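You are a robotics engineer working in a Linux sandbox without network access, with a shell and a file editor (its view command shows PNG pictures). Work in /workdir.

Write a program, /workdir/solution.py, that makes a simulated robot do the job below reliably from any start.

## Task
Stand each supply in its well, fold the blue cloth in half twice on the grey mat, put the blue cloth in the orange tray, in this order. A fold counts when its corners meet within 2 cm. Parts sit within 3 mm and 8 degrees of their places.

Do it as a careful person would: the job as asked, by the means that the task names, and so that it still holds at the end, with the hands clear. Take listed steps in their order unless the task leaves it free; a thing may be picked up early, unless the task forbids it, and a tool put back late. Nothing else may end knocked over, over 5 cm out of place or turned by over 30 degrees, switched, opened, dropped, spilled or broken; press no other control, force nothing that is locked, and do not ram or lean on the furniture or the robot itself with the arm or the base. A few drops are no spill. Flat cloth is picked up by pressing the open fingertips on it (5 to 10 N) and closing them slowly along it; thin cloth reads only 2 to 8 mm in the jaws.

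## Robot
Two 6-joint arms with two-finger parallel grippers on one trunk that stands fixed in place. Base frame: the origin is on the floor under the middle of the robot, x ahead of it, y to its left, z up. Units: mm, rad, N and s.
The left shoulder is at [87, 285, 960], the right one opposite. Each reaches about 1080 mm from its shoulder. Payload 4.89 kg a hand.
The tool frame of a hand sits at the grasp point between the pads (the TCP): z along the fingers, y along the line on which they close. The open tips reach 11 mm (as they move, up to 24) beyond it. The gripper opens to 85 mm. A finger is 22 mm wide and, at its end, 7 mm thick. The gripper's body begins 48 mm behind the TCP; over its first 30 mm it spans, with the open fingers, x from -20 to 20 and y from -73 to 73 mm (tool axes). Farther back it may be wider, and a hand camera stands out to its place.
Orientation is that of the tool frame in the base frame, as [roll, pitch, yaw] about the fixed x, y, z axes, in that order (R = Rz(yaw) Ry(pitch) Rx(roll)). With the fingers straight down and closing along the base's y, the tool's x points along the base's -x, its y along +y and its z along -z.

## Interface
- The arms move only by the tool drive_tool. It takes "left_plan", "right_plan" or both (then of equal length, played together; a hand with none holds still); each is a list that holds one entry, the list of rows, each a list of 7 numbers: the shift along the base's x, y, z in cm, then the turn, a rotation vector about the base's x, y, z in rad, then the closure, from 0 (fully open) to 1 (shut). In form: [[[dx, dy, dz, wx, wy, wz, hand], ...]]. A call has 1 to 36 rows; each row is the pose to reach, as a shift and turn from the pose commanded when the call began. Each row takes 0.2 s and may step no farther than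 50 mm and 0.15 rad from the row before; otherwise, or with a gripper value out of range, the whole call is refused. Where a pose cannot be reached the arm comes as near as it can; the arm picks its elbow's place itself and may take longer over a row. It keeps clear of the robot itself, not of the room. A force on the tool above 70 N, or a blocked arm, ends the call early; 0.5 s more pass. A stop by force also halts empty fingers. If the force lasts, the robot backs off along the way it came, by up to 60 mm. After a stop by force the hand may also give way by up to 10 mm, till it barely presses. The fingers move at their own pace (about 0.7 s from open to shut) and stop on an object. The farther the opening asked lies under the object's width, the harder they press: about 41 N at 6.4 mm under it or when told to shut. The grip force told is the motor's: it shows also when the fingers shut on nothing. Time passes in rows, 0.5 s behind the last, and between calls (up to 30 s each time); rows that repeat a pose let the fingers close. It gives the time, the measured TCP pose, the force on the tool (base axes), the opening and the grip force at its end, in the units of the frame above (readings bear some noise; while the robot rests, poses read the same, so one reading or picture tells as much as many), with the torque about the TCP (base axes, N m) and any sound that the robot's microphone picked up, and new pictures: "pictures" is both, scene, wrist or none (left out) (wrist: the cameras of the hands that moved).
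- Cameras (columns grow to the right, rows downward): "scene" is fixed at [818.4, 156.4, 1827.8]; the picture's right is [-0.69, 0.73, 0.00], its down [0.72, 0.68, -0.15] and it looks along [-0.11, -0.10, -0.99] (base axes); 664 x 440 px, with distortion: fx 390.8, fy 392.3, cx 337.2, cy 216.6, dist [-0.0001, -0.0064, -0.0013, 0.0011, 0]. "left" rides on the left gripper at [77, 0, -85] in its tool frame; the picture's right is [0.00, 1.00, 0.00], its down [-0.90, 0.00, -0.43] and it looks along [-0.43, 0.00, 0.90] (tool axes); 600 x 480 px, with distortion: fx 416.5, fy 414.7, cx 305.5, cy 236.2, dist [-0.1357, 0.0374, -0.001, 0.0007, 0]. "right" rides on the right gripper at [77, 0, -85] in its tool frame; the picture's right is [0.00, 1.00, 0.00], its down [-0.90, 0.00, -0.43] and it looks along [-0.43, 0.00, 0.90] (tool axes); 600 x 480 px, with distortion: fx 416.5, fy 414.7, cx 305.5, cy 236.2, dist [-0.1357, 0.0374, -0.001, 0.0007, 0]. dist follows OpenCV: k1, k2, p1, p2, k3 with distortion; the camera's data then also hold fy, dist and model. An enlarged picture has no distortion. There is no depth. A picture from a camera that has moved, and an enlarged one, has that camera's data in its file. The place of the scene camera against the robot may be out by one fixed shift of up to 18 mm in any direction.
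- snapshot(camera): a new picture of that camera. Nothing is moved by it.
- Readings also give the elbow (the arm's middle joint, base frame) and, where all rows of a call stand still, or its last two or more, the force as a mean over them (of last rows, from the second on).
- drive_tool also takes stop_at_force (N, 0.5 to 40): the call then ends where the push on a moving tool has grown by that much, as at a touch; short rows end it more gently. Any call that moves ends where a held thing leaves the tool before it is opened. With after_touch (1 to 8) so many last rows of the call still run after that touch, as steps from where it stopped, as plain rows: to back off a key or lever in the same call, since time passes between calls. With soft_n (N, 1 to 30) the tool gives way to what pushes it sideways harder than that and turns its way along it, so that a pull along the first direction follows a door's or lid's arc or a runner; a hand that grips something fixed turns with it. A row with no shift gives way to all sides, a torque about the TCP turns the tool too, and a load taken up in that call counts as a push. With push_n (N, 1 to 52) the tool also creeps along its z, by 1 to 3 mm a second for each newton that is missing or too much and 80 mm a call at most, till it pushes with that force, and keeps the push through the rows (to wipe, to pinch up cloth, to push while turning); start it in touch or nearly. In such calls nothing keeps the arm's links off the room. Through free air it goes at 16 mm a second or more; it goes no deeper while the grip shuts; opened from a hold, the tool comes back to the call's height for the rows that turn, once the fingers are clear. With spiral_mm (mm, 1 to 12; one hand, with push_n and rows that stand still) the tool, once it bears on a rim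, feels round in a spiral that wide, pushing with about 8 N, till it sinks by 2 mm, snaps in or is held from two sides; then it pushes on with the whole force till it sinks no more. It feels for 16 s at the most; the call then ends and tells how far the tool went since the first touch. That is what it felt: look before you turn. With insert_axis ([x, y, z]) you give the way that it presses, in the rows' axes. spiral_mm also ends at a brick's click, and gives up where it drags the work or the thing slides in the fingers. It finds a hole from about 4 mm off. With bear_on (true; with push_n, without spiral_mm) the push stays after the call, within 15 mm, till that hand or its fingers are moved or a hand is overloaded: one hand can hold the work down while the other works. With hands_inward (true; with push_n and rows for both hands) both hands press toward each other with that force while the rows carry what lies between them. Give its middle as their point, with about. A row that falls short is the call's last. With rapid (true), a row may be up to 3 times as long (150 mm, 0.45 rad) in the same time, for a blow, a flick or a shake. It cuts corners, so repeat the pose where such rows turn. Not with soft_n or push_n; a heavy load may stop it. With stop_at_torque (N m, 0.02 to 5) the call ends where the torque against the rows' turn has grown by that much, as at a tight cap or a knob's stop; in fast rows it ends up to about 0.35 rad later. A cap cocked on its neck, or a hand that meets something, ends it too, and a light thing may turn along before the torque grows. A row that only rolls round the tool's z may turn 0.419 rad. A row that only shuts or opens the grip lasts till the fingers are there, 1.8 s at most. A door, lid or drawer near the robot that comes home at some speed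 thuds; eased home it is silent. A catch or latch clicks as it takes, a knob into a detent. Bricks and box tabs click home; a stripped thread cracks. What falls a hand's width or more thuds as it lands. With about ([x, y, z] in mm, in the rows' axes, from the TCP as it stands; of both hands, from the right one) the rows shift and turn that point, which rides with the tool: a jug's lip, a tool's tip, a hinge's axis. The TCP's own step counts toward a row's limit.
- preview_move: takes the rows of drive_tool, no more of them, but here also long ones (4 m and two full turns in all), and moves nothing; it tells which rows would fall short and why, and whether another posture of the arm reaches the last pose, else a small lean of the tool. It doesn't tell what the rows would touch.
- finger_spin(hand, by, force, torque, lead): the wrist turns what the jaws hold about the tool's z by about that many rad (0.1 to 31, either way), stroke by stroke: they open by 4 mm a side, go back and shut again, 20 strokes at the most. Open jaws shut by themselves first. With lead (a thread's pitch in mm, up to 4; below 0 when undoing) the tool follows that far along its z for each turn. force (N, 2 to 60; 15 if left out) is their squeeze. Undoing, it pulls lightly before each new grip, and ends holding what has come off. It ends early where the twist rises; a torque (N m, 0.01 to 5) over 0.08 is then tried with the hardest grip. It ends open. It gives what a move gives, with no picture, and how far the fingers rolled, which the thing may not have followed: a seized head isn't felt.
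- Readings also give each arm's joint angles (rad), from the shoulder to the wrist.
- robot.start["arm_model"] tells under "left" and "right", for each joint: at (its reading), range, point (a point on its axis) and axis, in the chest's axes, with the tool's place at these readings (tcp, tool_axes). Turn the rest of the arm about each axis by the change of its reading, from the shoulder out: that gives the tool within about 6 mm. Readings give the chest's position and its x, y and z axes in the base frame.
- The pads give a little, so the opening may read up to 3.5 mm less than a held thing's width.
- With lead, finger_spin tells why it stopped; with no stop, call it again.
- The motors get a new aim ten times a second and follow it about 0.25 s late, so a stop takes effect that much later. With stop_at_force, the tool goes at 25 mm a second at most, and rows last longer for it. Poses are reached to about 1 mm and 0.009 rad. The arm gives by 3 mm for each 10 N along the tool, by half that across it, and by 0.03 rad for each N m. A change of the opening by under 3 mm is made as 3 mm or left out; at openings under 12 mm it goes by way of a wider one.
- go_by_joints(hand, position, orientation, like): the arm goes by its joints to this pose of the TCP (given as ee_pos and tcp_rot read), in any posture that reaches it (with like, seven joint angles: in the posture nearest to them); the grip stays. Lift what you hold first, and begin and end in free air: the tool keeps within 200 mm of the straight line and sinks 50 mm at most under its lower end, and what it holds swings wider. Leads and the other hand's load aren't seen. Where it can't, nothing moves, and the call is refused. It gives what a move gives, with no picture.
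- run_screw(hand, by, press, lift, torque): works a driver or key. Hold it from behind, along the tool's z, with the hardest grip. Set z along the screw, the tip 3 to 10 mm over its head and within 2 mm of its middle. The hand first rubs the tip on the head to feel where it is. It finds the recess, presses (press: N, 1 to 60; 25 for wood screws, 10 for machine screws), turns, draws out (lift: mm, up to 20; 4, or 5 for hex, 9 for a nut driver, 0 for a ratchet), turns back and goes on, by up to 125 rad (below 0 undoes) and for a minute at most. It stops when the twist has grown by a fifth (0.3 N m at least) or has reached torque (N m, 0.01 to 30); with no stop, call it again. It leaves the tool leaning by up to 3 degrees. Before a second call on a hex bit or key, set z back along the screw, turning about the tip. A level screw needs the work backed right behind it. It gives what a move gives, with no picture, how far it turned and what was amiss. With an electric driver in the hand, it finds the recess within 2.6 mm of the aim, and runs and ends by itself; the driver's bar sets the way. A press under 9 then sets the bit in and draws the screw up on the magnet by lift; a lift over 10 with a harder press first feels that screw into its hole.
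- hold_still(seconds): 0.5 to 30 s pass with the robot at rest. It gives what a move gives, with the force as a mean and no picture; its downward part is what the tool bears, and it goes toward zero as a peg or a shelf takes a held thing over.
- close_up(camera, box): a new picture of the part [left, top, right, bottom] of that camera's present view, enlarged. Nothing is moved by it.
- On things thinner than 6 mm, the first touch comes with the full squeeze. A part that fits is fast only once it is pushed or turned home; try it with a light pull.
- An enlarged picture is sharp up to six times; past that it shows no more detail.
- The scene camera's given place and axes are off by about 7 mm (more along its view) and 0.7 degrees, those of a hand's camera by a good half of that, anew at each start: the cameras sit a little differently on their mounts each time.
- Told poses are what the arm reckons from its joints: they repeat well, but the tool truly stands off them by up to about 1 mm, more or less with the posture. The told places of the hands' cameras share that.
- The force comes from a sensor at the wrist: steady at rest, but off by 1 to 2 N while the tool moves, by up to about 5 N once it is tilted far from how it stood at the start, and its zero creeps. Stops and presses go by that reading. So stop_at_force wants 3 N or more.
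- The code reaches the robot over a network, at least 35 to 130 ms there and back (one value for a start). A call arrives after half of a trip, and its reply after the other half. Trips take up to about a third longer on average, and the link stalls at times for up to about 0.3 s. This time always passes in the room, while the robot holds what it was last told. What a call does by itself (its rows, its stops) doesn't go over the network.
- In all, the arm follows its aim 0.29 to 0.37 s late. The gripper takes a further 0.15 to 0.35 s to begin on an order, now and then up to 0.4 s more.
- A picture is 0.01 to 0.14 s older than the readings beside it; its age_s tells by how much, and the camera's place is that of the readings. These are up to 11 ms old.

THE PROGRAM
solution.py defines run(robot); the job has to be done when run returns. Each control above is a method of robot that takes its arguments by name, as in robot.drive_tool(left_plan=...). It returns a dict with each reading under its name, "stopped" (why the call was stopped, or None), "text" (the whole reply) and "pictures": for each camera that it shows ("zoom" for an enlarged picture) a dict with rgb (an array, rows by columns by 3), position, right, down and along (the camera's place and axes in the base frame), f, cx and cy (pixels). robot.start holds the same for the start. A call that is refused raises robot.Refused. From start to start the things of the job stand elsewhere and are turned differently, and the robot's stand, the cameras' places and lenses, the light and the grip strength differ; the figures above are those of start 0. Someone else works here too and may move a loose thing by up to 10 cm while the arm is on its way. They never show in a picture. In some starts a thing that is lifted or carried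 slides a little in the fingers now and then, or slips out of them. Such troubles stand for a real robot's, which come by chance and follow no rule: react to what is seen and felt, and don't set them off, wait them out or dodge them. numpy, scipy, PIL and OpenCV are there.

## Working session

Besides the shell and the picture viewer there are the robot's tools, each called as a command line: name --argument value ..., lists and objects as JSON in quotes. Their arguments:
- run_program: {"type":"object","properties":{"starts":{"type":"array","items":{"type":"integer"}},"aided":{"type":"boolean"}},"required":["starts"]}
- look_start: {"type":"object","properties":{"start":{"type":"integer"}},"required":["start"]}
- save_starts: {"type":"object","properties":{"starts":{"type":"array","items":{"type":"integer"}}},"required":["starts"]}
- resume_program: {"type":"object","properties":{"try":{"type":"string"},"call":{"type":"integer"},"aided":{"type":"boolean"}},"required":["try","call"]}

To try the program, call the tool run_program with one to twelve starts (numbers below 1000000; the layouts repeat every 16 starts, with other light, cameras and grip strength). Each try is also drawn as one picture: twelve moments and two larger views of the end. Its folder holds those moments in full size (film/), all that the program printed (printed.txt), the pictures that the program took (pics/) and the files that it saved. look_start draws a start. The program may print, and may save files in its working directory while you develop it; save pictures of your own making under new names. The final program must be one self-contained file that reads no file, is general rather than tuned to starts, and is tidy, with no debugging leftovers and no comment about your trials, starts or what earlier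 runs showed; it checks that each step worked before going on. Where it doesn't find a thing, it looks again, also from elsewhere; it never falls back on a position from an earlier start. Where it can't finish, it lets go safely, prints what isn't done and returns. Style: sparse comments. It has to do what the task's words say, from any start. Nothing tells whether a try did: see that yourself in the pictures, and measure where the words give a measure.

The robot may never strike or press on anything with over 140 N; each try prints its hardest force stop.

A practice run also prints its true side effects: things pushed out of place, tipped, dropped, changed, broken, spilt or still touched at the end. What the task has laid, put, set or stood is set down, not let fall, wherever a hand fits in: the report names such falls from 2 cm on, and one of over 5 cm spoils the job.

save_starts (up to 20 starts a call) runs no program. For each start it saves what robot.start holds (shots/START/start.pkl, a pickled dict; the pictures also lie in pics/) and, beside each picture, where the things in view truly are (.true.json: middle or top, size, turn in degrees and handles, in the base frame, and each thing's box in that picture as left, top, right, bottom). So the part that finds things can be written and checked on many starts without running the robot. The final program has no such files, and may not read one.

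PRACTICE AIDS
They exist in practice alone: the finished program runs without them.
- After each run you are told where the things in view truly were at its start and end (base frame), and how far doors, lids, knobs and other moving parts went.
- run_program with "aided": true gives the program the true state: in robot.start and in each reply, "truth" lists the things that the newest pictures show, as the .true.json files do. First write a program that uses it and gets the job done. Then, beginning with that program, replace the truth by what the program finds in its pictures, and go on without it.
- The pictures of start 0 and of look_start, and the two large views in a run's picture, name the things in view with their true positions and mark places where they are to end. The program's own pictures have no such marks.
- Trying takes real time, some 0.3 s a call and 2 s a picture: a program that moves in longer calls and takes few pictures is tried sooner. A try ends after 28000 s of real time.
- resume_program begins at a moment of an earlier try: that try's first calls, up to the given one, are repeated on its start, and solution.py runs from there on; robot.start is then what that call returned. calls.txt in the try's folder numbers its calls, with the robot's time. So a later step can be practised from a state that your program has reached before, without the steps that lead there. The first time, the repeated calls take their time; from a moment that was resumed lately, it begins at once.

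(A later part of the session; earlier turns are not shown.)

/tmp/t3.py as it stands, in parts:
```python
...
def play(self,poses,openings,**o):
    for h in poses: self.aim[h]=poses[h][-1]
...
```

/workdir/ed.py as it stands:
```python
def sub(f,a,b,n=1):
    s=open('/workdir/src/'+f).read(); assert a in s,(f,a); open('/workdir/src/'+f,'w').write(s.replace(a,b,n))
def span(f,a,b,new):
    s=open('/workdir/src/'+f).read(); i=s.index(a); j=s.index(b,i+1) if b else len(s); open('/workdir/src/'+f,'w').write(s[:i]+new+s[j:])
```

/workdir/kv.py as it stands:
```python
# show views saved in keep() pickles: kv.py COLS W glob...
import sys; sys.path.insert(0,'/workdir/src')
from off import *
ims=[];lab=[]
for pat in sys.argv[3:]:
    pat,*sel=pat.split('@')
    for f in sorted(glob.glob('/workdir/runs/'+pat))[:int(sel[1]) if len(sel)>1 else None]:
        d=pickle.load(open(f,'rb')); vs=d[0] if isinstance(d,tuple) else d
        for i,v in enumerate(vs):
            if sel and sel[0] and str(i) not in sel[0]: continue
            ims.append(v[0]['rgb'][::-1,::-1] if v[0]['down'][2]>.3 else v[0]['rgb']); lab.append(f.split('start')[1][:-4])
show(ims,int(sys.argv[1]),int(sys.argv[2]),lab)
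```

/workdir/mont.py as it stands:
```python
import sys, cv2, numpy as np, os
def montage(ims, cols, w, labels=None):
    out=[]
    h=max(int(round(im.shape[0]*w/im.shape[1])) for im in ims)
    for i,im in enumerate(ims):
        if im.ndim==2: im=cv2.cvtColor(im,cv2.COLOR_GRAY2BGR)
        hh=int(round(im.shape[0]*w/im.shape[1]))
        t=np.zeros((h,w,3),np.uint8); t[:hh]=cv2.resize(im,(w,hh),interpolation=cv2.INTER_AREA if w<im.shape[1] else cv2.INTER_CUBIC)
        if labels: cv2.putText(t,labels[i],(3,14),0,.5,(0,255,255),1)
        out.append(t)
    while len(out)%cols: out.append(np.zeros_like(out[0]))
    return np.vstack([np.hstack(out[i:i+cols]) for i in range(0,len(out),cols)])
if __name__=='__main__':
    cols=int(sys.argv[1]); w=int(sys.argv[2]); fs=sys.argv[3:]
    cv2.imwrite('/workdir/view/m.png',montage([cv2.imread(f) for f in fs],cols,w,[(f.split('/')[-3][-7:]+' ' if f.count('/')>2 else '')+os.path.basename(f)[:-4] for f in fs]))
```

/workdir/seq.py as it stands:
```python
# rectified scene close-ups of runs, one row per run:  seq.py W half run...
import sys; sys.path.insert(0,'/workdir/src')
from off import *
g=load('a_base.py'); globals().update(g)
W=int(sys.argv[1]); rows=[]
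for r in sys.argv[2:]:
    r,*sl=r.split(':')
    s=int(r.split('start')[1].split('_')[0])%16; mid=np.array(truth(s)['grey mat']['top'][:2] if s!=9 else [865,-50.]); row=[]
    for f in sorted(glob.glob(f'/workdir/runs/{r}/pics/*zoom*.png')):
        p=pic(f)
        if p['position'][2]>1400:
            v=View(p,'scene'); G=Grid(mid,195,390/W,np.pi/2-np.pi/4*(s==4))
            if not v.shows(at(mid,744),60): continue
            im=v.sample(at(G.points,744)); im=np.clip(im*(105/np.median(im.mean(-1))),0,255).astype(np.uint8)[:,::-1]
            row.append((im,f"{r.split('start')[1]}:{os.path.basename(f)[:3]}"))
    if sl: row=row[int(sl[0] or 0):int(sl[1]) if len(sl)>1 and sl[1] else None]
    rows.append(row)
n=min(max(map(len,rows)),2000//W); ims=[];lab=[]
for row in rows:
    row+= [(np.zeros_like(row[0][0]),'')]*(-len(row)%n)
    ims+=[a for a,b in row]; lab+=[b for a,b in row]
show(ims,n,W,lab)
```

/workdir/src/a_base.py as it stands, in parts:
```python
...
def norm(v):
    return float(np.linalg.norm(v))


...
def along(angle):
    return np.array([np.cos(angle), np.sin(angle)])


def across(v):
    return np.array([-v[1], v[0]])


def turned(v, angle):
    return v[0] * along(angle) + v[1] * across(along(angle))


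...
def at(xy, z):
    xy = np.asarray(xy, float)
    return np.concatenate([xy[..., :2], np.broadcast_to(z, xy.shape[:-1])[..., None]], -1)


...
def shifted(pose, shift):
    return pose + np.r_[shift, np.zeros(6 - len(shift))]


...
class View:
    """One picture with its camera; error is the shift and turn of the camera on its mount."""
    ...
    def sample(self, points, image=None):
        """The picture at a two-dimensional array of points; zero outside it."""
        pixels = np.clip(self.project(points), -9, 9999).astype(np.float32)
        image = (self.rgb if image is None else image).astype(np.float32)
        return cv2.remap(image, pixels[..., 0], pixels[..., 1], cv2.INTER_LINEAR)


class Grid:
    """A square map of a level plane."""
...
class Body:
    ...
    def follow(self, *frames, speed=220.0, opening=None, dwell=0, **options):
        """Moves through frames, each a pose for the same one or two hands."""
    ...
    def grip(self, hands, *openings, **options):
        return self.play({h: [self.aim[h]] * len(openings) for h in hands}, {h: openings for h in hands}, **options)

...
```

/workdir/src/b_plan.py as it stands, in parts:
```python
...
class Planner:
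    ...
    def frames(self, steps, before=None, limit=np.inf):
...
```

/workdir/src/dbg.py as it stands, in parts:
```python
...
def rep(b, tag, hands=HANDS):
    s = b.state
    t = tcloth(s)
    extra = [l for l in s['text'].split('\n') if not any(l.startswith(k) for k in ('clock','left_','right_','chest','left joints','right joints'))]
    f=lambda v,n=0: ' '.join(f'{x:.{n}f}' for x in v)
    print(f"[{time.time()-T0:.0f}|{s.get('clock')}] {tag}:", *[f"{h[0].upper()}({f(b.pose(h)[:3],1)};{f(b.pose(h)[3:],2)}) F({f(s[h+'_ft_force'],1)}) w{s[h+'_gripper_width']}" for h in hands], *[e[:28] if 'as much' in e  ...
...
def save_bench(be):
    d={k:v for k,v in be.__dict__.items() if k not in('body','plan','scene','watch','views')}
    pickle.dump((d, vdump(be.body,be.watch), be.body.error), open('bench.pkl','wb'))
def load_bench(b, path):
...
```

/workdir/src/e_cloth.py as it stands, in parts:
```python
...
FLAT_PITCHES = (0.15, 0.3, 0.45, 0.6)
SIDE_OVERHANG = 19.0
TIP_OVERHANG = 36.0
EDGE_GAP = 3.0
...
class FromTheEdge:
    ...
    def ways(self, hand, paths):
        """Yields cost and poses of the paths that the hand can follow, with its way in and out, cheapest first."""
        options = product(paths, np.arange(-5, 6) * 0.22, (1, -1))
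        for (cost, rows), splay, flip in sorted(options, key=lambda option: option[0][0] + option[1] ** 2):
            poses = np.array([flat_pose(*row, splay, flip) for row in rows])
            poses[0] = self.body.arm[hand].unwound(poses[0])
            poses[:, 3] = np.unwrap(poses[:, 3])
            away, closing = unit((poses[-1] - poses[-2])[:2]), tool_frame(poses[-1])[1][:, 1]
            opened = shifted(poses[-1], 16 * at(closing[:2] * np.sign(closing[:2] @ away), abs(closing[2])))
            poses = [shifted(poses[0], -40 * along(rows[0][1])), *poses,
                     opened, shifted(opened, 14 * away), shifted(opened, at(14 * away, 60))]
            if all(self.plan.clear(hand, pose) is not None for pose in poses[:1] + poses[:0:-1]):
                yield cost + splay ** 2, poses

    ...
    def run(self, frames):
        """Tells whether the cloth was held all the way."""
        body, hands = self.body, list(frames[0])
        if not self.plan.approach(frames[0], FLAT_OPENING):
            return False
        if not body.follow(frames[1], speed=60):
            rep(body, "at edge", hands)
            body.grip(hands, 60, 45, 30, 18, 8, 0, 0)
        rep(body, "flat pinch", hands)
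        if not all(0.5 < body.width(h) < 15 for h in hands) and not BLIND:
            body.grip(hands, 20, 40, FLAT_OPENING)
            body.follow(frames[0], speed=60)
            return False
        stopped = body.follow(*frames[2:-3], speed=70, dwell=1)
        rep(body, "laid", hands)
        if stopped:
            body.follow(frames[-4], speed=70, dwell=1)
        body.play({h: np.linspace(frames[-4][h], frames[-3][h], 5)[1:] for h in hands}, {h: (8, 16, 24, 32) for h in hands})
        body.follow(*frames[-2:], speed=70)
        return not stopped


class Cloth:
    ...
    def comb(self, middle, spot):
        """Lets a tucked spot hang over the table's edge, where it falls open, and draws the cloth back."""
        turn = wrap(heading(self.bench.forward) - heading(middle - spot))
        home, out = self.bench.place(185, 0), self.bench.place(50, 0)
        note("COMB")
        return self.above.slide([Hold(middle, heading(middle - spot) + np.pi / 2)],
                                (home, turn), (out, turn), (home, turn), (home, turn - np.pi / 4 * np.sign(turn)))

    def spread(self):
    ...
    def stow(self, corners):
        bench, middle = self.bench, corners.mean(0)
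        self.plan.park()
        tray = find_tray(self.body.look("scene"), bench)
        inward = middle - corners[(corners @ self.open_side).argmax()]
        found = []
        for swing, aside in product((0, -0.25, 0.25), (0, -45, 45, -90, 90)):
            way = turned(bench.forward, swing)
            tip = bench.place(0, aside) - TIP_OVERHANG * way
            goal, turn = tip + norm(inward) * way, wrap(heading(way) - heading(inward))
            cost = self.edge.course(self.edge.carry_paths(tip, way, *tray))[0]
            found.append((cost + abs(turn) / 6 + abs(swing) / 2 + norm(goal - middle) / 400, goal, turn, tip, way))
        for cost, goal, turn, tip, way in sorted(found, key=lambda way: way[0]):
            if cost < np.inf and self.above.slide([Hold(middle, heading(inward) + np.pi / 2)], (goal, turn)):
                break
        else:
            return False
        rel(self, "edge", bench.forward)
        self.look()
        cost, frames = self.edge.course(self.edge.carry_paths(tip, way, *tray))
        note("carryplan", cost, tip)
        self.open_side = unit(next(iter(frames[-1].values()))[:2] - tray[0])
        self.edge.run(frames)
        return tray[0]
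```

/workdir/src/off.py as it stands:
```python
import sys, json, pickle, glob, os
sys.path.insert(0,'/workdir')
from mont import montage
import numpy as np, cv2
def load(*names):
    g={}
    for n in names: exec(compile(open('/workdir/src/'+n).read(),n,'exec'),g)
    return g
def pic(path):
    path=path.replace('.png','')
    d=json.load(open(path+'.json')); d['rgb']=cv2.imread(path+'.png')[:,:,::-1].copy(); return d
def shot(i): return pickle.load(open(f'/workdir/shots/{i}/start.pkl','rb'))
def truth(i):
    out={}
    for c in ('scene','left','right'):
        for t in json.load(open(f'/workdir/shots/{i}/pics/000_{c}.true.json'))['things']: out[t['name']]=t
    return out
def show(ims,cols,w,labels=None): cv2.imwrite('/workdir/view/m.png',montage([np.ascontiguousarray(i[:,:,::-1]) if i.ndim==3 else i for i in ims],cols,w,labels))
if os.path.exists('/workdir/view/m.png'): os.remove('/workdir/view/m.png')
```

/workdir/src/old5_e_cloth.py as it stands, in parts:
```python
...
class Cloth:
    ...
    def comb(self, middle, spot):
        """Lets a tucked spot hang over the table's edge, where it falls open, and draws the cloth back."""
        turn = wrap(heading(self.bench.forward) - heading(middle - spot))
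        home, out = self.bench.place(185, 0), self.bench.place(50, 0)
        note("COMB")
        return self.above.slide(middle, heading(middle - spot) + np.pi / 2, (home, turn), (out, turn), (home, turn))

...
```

View /workdir/view/m.png

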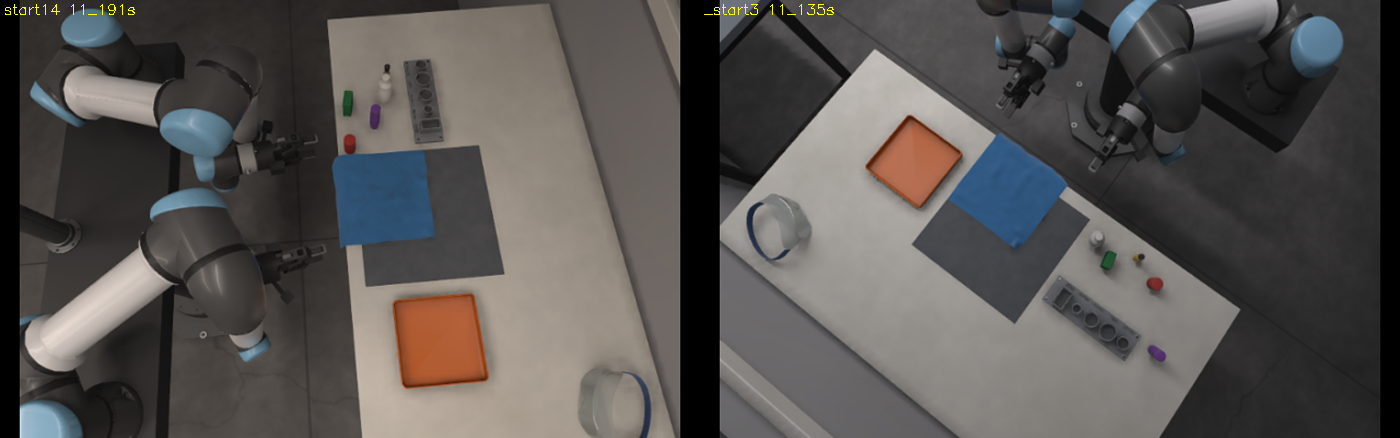

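```bash
cd /workdir && python3 -c "
from ed import *
sub('a_base.py','elbow + 1.1 * inward','elbow + 1.27 * inward')"; for s in 8 13 10; do grep -h -E "overhang|foldplan|at edge|flat pinch|laid|TT:|REL F2" runs/037_start$s/log.txt | tail -7 | cut -c1-330; done; python3 seq.py 180 037_start2 037_start4 037_start8 037_start9::9 037_start13
```

```text
[721|334.6] at edge: L(594.7 -53.4 742.3;-1.74 1.40 -0.29) F(-1.6 -0.7 -3.5) w75.2 R(593.6 -137.9 742.3;1.85 1.03 0.54) F(1.2 -0.6 0.4) w74.8 ('577 -33 737|585 -35 726|833 -31 743|832 -32 745', 0.51, 753.0)
[749|347.5] flat pinch: L(595.2 -53.2 742.3;-1.74 1.40 -0.29) F(-1.8 -1.4 -3.6) w12.7 R(594.0 -137.8 743.1;1.85 1.04 0.54) F(1.3 0.2 3.2) w2.0 ('575 -37 751|588 -36 737|832 -32 743|831 -33 745', 0.5, 753.0)
[785|353.6] laid: L(818.7 -50.1 759.6;-1.55 -0.02 -0.22) F(-0.2 -3.8 -0.2) w2.8 R(823.2 -136.1 760.0;1.50 -0.31 0.45) F(-0.6 2.7 0.8) w2.0 ('820 -34 779|819 -47 780|831 -31 743|832 -31 745', 0.24, 780.0)
[806] REL F2 13 -4 4|9 -6 16|-11 5 0|-11 5 2  0.28 gaps 13 2 25 27 26 26
[901|410.2] at edge: R(597.6 -105.0 740.0;-1.57 1.42 0.00) F(0.0 -0.3 0.0) w74.8 ('571 -95 736|572 -96 748|580 -116 738|580 -117 743', 0.28, 761.0)
[914|414.4] flat pinch: R(598.2 -105.2 742.3;-1.57 1.43 0.01) F(1.4 -0.5 5.6) w4.3 ('570 -94 746|571 -97 748|581 -116 744|581 -117 744', 0.28, 760.0)
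[990|428.0] laid: R(763.8 -507.2 756.3;-0.79 0.48 0.48) F(1.8 -0.2 2.3) w4.3 ('744 -512 778|747 -512 778|763 -524 770|764 -524 771', 0.26, 778.0)
[619|275.9] at edge: L(595.2 40.8 743.3;-1.87 1.18 -0.54) F(3.9 0.7 0.4) w75.1 R(595.8 -32.7 740.5;1.88 1.18 0.55) F(0.1 1.4 -0.4) w75.1 ('830 46 743|820 47 755|579 62 738|582 51 736', 0.51, 759.0)
[647|288.9] flat pinch: L(595.2 40.9 743.3;-1.87 1.19 -0.54) F(4.0 0.9 2.3) w2.9 R(596.2 -32.9 742.6;1.88 1.18 0.55) F(2.0 1.1 5.0) w2.9 ('830 46 743|820 47 755|580 62 748|582 51 747', 0.51, 759.0)
[678|294.7] laid: L(819.0 41.5 763.6;-1.54 -0.01 -0.45) F(0.9 -8.8 -0.9) w2.3 R(820.9 -34.8 761.5;1.55 -0.02 0.45) F(-1.7 11.0 -0.3) w2.9 ('834 46 743|825 49 753|819 63 778|819 52 778', 0.24, 781.0)
[694] REL F2 -5 -5 0|-13 -2 10|11 7 14|7 0 14  0.28 gaps 13 8 19 25 24 20
[782|348.2] at edge: R(600.1 3.1 739.3;-1.56 1.43 0.00) F(0.6 2.3 0.3) w74.9 ('592 1 741|599 -7 745|571 3 739|579 3 743', 0.28, 766.0)
[788|351.6] flat pinch: R(600.4 2.9 741.7;-1.57 1.44 0.00) F(2.0 1.4 7.0) w4.4 ('592 1 742|598 -7 742|571 4 746|578 4 746', 0.27, 766.0)
[848|366.4] laid: R(764.7 -278.1 757.2;-2.35 0.48 -0.48) F(1.3 -1.0 3.8) w4.7 ('759 -274 763|756 -285 759|753 -264 780|756 -269 775', 0.26, 780.0)
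[400|172.2] at edge: L(594.1 -61.0 742.3;-1.74 1.40 -0.31) F(-0.6 0.1 0.0) w75.2 R(591.5 -146.4 742.8;1.85 1.03 0.54) F(-0.5 0.4 -1.8) w74.9 ('582 -37 733|834 -41 743|837 -35 745|582 -36 745', 0.53, 751.0)
[408|175.7] flat pinch: L(594.1 -61.0 742.5;-1.74 1.40 -0.31) F(-0.4 0.3 1.1) w2.3 R(592.4 -146.6 744.2;1.85 1.04 0.55) F(1.6 0.3 3.4) w2.3 ('580 -37 744|834 -41 743|837 -35 745|582 -36 745', 0.52, 751.0)
[438|181.8] laid: L(819.8 -59.4 760.5;-1.55 -0.02 -0.22) F(-1.0 -0.6 -0.6) w2.3 R(818.8 -145.7 760.5;1.50 -0.31 0.45) F(0.3 1.3 1.7) w2.3 ('819 -36 777|837 -41 743|842 -36 747|820 -35 772', 0.26, 777.0)
[452] REL F2 -0 1 8|-2 -5 0|3 1 2|-0 2 3  0.27 gaps 10 3 5 8 7 8
[545|234.9] at edge: R(595.4 -103.1 740.9;-1.57 1.42 0.00) F(-0.2 1.1 -3.0) w75.2 ('564 -103 744|575 -98 727|565 -100 730|566 -103 735', 0.28, 758.0)
[576|243.1] flat pinch: R(595.6 -102.8 741.8;-1.57 1.43 0.00) F(0.8 1.4 -0.8) w5.6 ('564 -102 748|571 -99 744|563 -99 746|564 -102 747', 0.28, 758.0)
[647|257.6] laid: R(759.7 -381.9 758.3;-2.36 0.48 -0.48) F(0.4 -0.4 1.5) w4.0 ('747 -369 784|751 -367 777|748 -364 784|747 -368 783', 0.25, 784.0)
```

View /workdir/view/m.png

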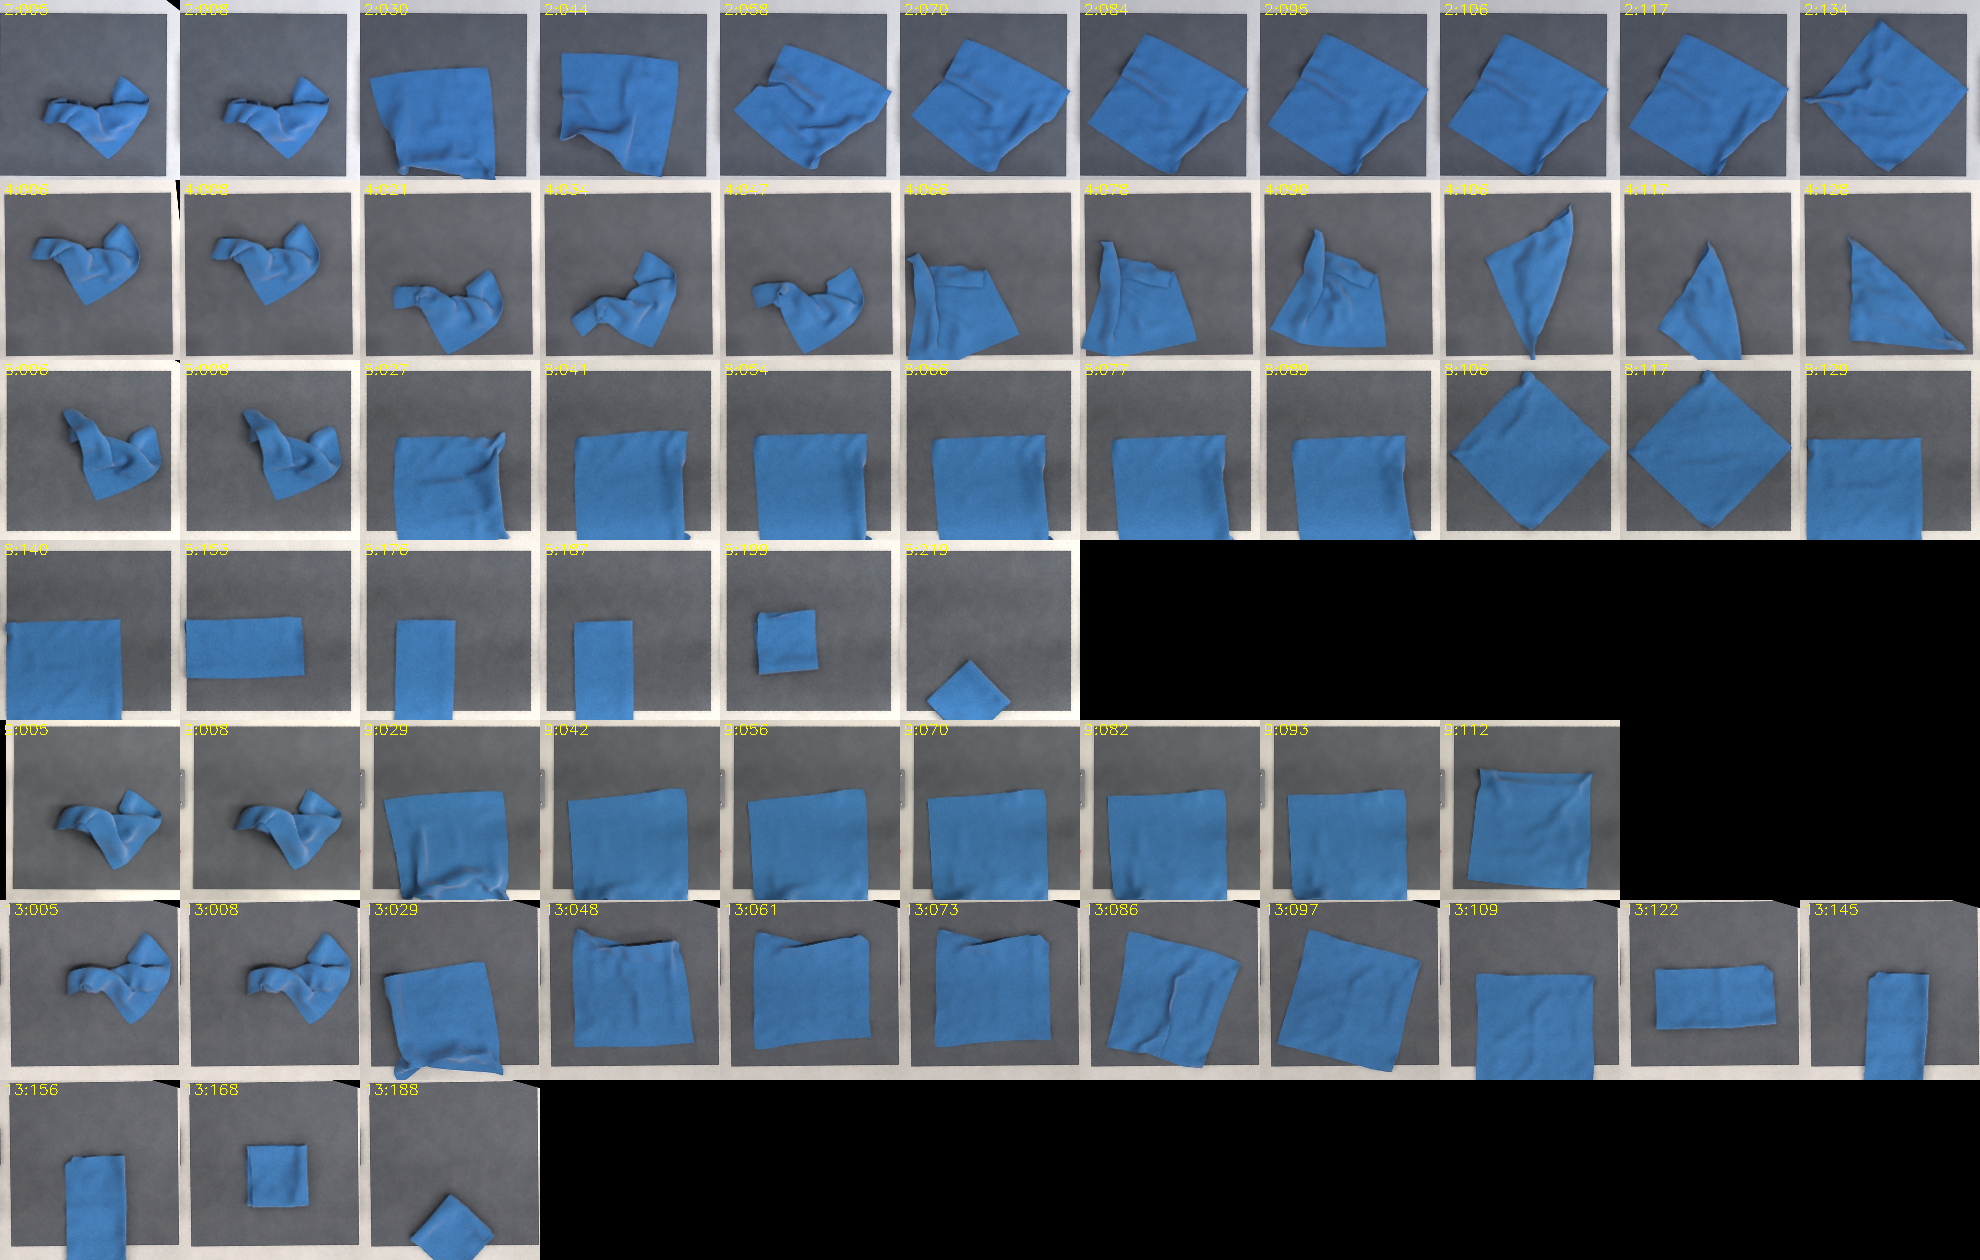

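```bash
cd /workdir && cat > bite.py <<'E'
import sys,re,glob,numpy as np
sys.path.insert(0,'src')
from off import *
g=load('a_base.py'); globals().update(g)
def P(l): return {h:(np.array(p.replace(';',' ').split(),float),float(w)) for h,p,w in re.findall(r'([LR])\(([^)]*)\) F\([^)]*\) w([0-9.]+)',l)}
def C(l): return np.array([c.split() for c in re.search(r"((?:-?\d+ -?\d+ \d+\|){3}-?\d+ -?\d+ \d+)",l).group(1).split('|')],float)
for f in sorted(glob.glob(f'runs/{sys.argv[1]}_start*/log.txt')):
    d=pickle.load(open(f.replace('log.txt','bench.pkl'),'rb'))[0]; F=along(d['angle']); A=np.array([F,across(F)]).T; o=d['middle']-215*F
    T=lambda p:np.r_[(p[:2]-o)@A,p[2]-741]
    L=open(f).read().split('\n')
    for i,l in enumerate(L):
        if 'at edge' in l and 'flat pinch' in L[i+1] and 'laid' in L[i+2] and 'carryplan' not in L[i-1]:
          try:
            c=C(l); a,b,e=P(l),P(L[i+1]),P(L[i+2]); end=C([x for x in L[i:] if 'SEEN' in x][0])
            for h in a:
                k=np.argsort(np.linalg.norm(c-a[h][0][:3],axis=1)); k=[j for j in k if norm(c[j]-a[h][0][:3])<60]
                if not k: continue
                far=[j for j in range(4) if norm(c[j]-e[h][0][:3])<60]
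                print(f[5:-8].ljust(12),h,'p%.2f'%(1.57-norm(a[h][0][4:])),'w%4.1f %4.1f'%(b[h][1],e[h][1]),'out,drop',[(-int(T(c[j])[0]),int(T(c[j])[2])) for j in k],'base moved',(end[far]-c[far]).mean(0)[:2].round(),'top-base',[(T(end[j])-T(end[far].mean(0))).round().astype(int).tolist() for j in k])
          except Exception as x: print(f,x)
E
python3 bite.py '03[67]'
```

```text
036_start0   L p0.15 w 8.7  2.8 out,drop [(11, -16)] base moved [1. 2.] top-base [[7, 10, 10]]
036_start0   R p0.15 w 1.6  1.6 out,drop [(23, -7)] base moved [-1. -1.] top-base [[14, 7, -2]]
036_start0   L p0.14 w 2.5  2.5 out,drop [(13, -5), (24, 6)] base moved [12. -2.] top-base [[-5, 0, 12], [11, 9, 10]]
036_start1   L p0.15 w12.8 12.8 out,drop [(14, -24)] base moved [9. 0.] top-base [[-2, -2, 12]]
036_start1   R p0.30 w 2.0  2.0 out,drop [(20, 6)] base moved [1. 2.] top-base [[1, -8, 3]]
036_start1   R p0.15 w 2.9  2.9 out,drop [(13, -8), (23, -5)] base moved [ 0. -1.] top-base [[-3, 0, 10], [13, 3, 8]]
036_start10  L p0.15 w 8.5  2.0 out,drop [(14, -27)] base moved [5. 1.] top-base [[1, -6, 18]]
036_start10  R p0.30 w11.5  2.3 out,drop [(23, -19)] base moved [ 2. -1.] top-base [[16, 3, 7]]
036_start10  L p0.14 w 2.3  2.3 out,drop [(21, -12), (21, 17)] base moved [12. -2.] top-base [[-3, 5, 12], [-1, 15, 0]]
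036_start11  L p0.14 w11.5  9.2 out,drop [(16, -25)] base moved [1. 0.] top-base [[-3, 1, 10]]
036_start11  R p0.43 w 2.0  2.0 out,drop [(18, -7)] base moved [0. 0.] top-base [[-4, 1, 6]]
036_start11  R p0.15 w 2.5  2.5 out,drop [(21, -13), (12, -20)] base moved [2. 0.] top-base [[-4, 1, 8], [-15, 4, 8]]
036_start12  L p0.14 w 2.0  1.6 out,drop [(21, -13)] base moved [8. 2.] top-base [[8, 0, 5]]
036_start12  R p0.28 w 1.6  1.6 out,drop [(25, -12)] base moved [ 0. -2.] top-base [[-2, 0, 2]]
036_start12  R p0.15 w 3.1  3.1 out,drop [(11, -17), (22, -8)] base moved [12. -2.] top-base [[3, -2, 8], [7, 6, 2]]
runs/036_start14/log.txt list index out of range
036_start15  L p0.30 w 1.8  1.8 out,drop [(14, -17)] base moved [2. 0.] top-base [[-4, 1, 11]]
036_start15  R p0.15 w 2.1  2.1 out,drop [(26, -8)] base moved [3. 0.] top-base [[11, -2, 3]]
036_start15  L p0.15 w 2.8  2.8 out,drop [(20, -15), (18, -18)] base moved [-0. -0.] top-base [[12, 0, 0], [11, -2, 6]]
036_start2   L p0.15 w 1.6  1.6 out,drop [(8, -4)] base moved [7. 2.] top-base [[-1, -8, 12]]
036_start2   R p0.30 w 0.0  0.0 out,drop [(5, -29)] base moved [-12.  -7.] top-base [[-177, 151, -1]]
036_start7   L p0.15 w 1.5  1.5 out,drop [(15, -19)] base moved [1. 0.] top-base [[-14, 4, 5]]
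036_start7   R p0.15 w 2.1  2.1 out,drop [(17, -14)] base moved [0. 0.] top-base [[4, 2, 7]]
036_start7   R p0.15 w 2.9  2.9 out,drop [(18, -16), (20, -9)] base moved [6. 1.] top-base [[0, -4, 4], [1, -7, 0]]
036_start8   L p0.14 w 2.0  2.0 out,drop [(22, -19)] base moved [10.  3.] top-base [[2, 2, 8]]
036_start8   R p0.44 w 2.0  2.0 out,drop [(0, 5)] base moved [ 1. -3.] top-base [[-14, 12, 30]]
036_start8   R p0.15 w 3.2  3.2 out,drop [(9, -18), (24, -10)] base moved [17. -3.] top-base [[1, -5, 19], [11, 1, 7]]
037_start0   L p0.15 w 1.6  1.6 out,drop [(8, -12)] base moved [2. 0.] top-base [[-4, -1, 20]]
037_start0   R p0.14 w 1.6  1.6 out,drop [(16, -6)] base moved [3. 0.] top-base [[-3, -2, 1]]
037_start0   R p0.13 w 2.5  2.5 out,drop [(18, 0), (16, -4)] base moved [8. 0.] top-base [[3, 4, 4], [-3, 0, 6]]
037_start10  L p0.15 w 2.0  1.6 out,drop [(11, -12)] base moved [-2. -1.] top-base [[1, -3, 10]]
037_start10  R p0.45 w 2.0  1.6 out,drop [(23, 1)] base moved [10.  1.] top-base [[7, -4, 1]]
037_start10  L p0.14 w 2.3  2.3 out,drop [(16, 4), (16, -8)] base moved [5. 0.] top-base [[0, 4, 2], [0, 3, 7]]
037_start11  L p0.15 w 1.7  1.7 out,drop [(16, -10)] base moved [2. 0.] top-base [[2, -1, 5]]
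037_start11  R p0.45 w 2.0  2.0 out,drop [(17, 1)] base moved [0. 1.] top-base [[5, -3, 3]]
037_start11  L p0.13 w 2.5  2.5 out,drop [(16, -8), (17, -3)] base moved [-2. -4.] top-base [[4, 9, 6], [5, 10, 2]]
037_start13  L p0.31 w 2.1  2.1 out,drop [(19, 0)] base moved [0. 1.] top-base [[11, 2, 0]]
037_start13  R p0.15 w 2.1  2.1 out,drop [(9, -15)] base moved [10.  4.] top-base [[-1, 10, 12]]
037_start13  L p0.27 w 2.9  2.3 out,drop [(21, -5), (24, -3)] base moved [ 9. -2.] top-base [[15, 4, 9], [19, 11, 9]]
037_start5   L p0.16 w 1.7  1.7 out,drop [(11, -11)] base moved [1. 0.] top-base [[1, 3, 8]]
037_start5   R p0.15 w 1.7  1.7 out,drop [(12, -9)] base moved [1. 0.] top-base [[-2, 1, 1]]
037_start5   R p0.12 w 2.3  2.3 out,drop [(15, 1), (16, -5)] base moved [ 1. -1.] top-base [[1, -2, 4], [-2, -5, 6]]
037_start8   L p0.15 w 2.0  1.5 out,drop [(17, -3)] base moved [5. 2.] top-base [[2, -1, 12]]
037_start8   R p0.43 w 2.0  2.0 out,drop [(13, 10)] base moved [ 4. -1.] top-base [[-1, 0, 2]]
037_start8   L p0.14 w12.7  2.8 out,drop [(15, -15), (23, -4)] base moved [-2.  0.] top-base [[20, -10, 15], [24, -8, 3]]
037_start9   L p0.15 w 1.6  1.6 out,drop [(15, -10)] base moved [1. 0.] top-base [[-6, 0, 8]]
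037_start9   R p0.15 w 2.0  1.6 out,drop [(13, -3)] base moved [1. 0.] top-base [[-4, -3, -1]]
037_start9   R p0.14 w 2.4  2.4 out,drop [(21, -1), (17, -6)] base moved [ 6. -2.] top-base [[5, 4, 2], [-6, -5, 6]]
```

```bash
cd /workdir && python3 - <<'E'
from ed import *
f='e_cloth.py'
sub(f,'SIDE_OVERHANG = 19.0','SIDE_OVERHANG = 16.0')
sub(f,'TIP_OVERHANG = 36.0','TIP_OVERHANG = 30.0')
sub(f,''',
                                (home, turn), (out, turn), (home, turn), (home, turn - np.pi / 4 * np.sign(turn)))''',''', (home, turn), (out, turn), (home, turn))''')
sub(f,'''16 * at(closing''','''9 * at(closing''')
sub(f,'''shifted(opened, 14 * away), shifted(opened, at(14 * away, 60))''','''shifted(opened, at(16 * away, 6)), shifted(opened, at(16 * away, 60))''')
sub(f,'''        body.play({h: np.linspace(frames[-4][h], frames[-3][h], 5)[1:] for h in hands}, {h: (8, 16, 24, 32) for h in hands})
        body.follow(*frames[-2:], speed=70)
''','''        body.grip(hands, 14, 14)
        rep(body, "let go", hands)
        body.follow(frames[-3], speed=15, opening=32)
        body.follow(*frames[-2:], speed=70)
''')
E
python3 kv.py 3 640 '010_start[045]/k003_sup.pkl'
```

```text
(no output)
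```

View /workdir/view/m.png

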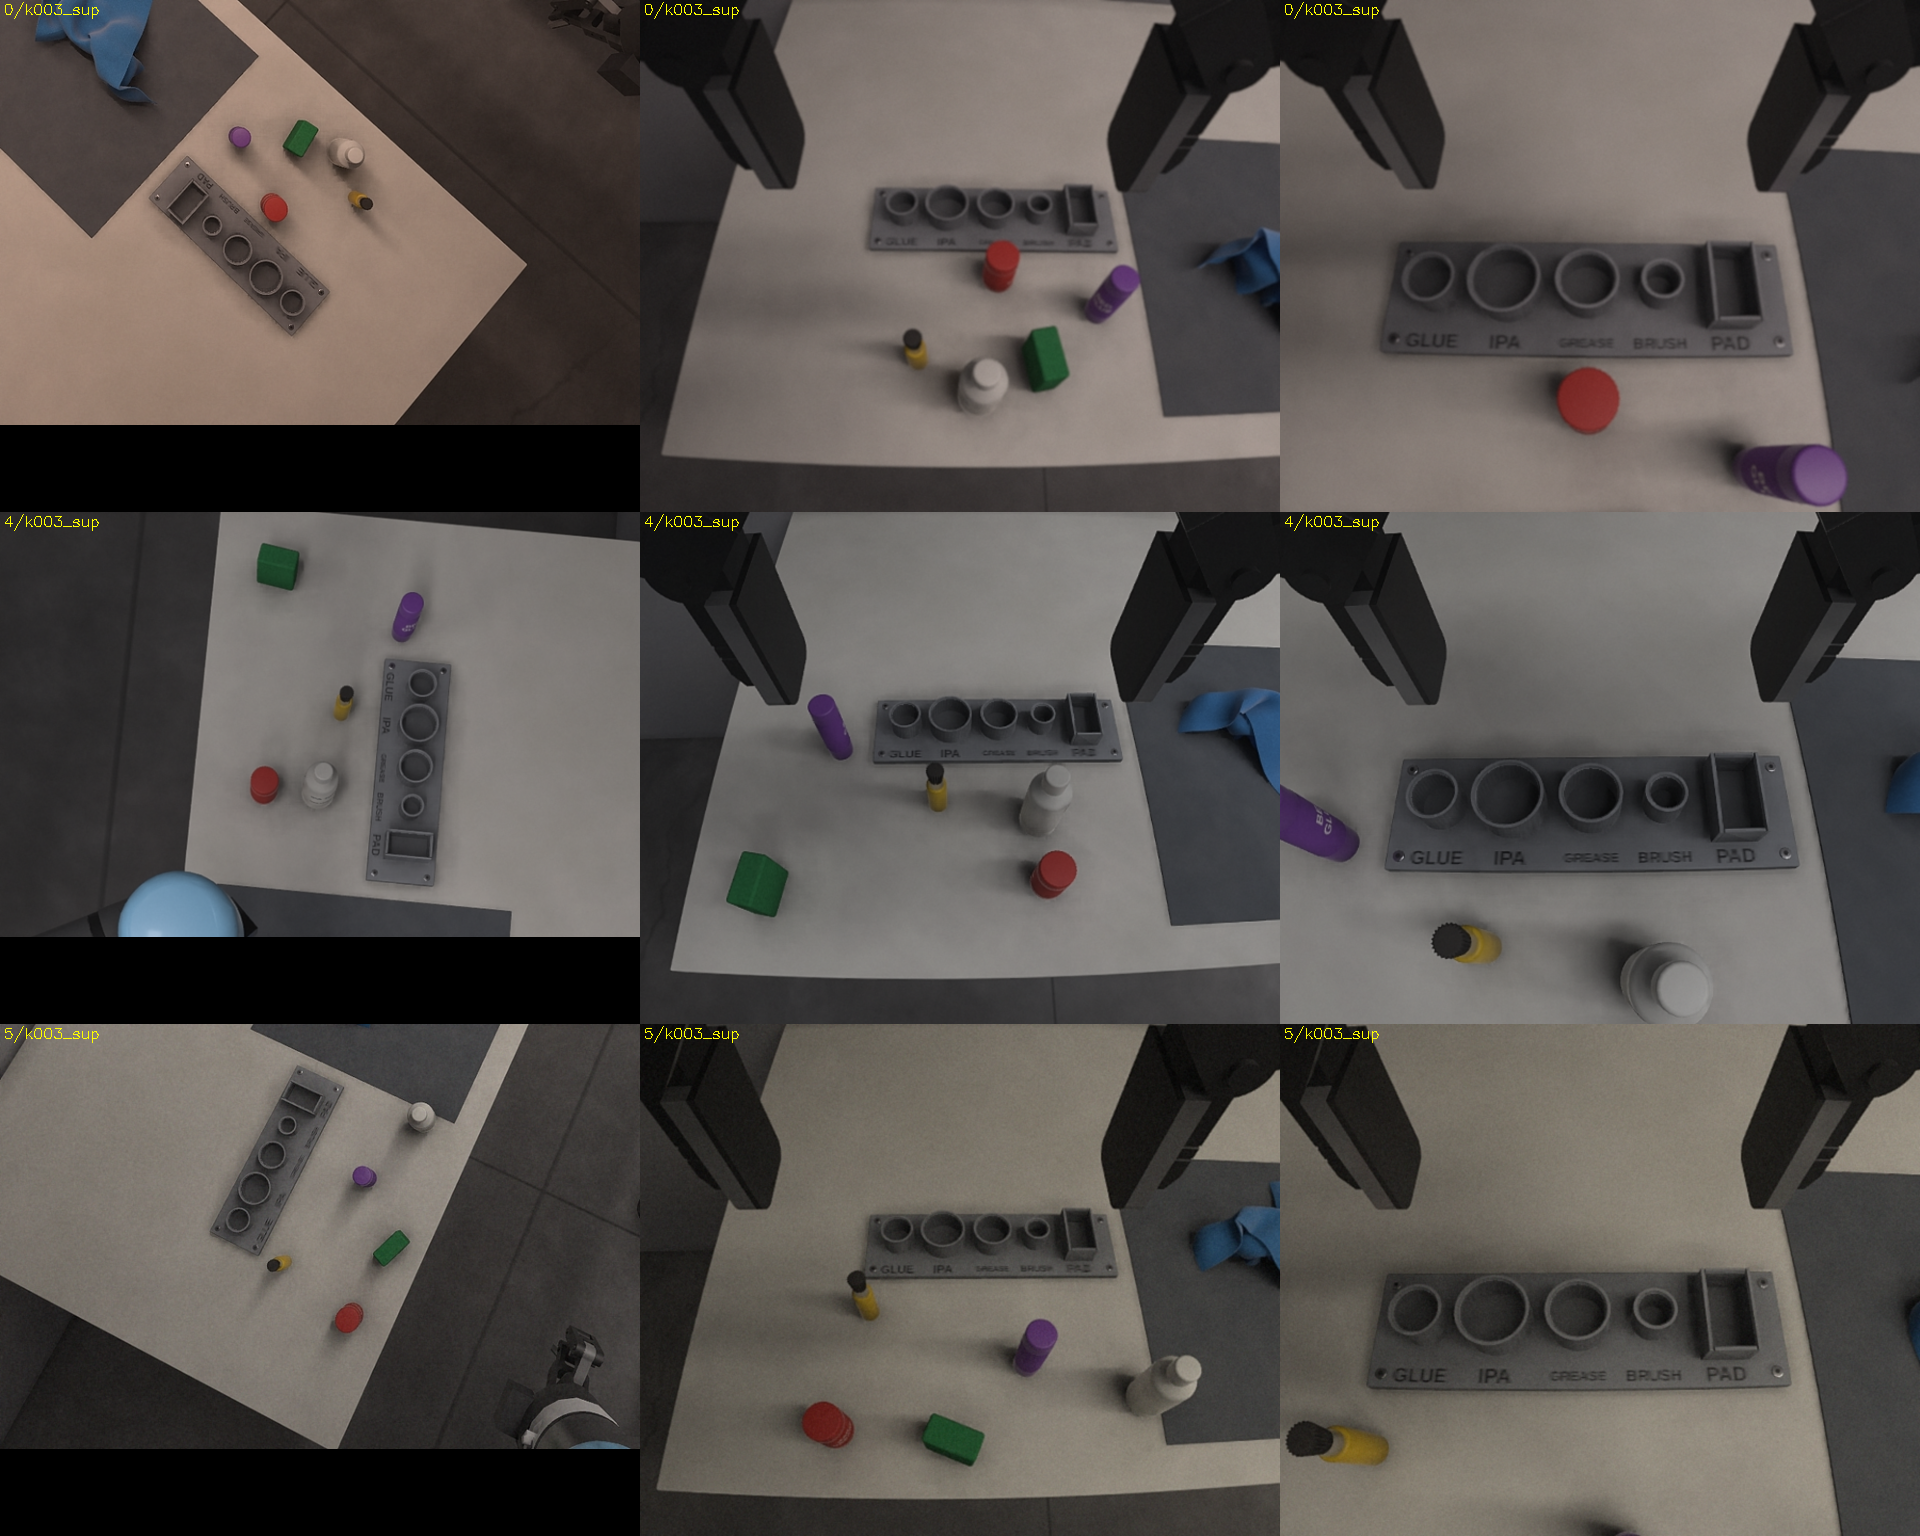

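```bash
cd /workdir && cat > /tmp/r.py <<'E'
import sys; sys.path.insert(0,'/workdir/src')
from off import *
g=load('a_base.py'); globals().update(g)
ims=[];lab=[]
for s in (0,4,11):
    T=truth(s); mid=np.array(T['grey mat']['top'][:2]); an=np.radians(T['grey mat']['turn_degrees']+90) if 'turn_degrees' in T['grey mat'] else -np.pi/4*(s==4)
    vs=[View(*x) for x in pickle.load(open(f'runs/010_start{s}/k003_sup.pkl','rb'))]
    for v in (vs[0],vs[2]):
        G=Grid(mid+turned([30,330],an),150,1/3,an+np.pi/2)
        im=v.sample(at(G.points,768))[270:630]; im=np.clip(im*1.8,0,255).astype(np.uint8)
        ims.append(im); lab.append(str(s))
show(ims,2,901,lab)
print(T['glue stick'],T['scouring block'],T['small alcohol bottle'],T['dust brush'],T['grease pot'])
E
python3 /tmp/r.py; cat mont.py | head -20
```

```text
{'name': 'glue stick', 'centre': [798.0, 350.0, 784.0], 'size': [26.0, 26.0, 88.0], 'yaw': 110.0, 'tilt': 0, 'foot_top_z': [740.0, 828.0]} {'name': 'scouring block', 'centre': [670.0, 357.0, 770.0], 'size': [24.0, 46.0, 60.0], 'yaw': 136.0, 'tilt': 0, 'foot_top_z': [740.0, 800.0]} {'name': 'small alcohol bottle', 'centre': [763.0, 197.0, 792.0], 'size': [38.0, 38.0, 104.0], 'yaw': 157.0, 'tilt': 0, 'foot_top_z': [740.0, 844.0]} {'name': 'dust brush', 'centre': [636.0, 254.0, 779.0], 'size': [19.0, 19.0, 78.0], 'yaw': -105.0, 'tilt': 0, 'foot_top_z': [740.0, 818.0]} {'name': 'grease pot', 'centre': [651.0, 201.0, 768.0], 'size': [32.0, 32.0, 56.0], 'yaw': 49.0, 'tilt': 0, 'foot_top_z': [740.0, 796.0]}
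import sys, cv2, numpy as np, os
def montage(ims, cols, w, labels=None):
    out=[]
    h=max(int(round(im.shape[0]*w/im.shape[1])) for im in ims)
    for i,im in enumerate(ims):
        if im.ndim==2: im=cv2.cvtColor(im,cv2.COLOR_GRAY2BGR)
        hh=int(round(im.shape[0]*w/im.shape[1]))
        t=np.zeros((h,w,3),np.uint8); t[:hh]=cv2.resize(im,(w,hh),interpolation=cv2.INTER_AREA if w<im.shape[1] else cv2.INTER_CUBIC)
        if labels: cv2.putText(t,labels[i],(3,14),0,.5,(0,255,255),1)
        out.append(t)
    while len(out)%cols: out.append(np.zeros_like(out[0]))
    return np.vstack([np.hstack(out[i:i+cols]) for i in range(0,len(out),cols)])
if __name__=='__main__':
    cols=int(sys.argv[1]); w=int(sys.argv[2]); fs=sys.argv[3:]
    cv2.imwrite('/workdir/view/m.png',montage([cv2.imread(f) for f in fs],cols,w,[(f.split('/')[-3][-7:]+' ' if f.count('/')>2 else '')+os.path.basename(f)[:-4] for f in fs]))
```

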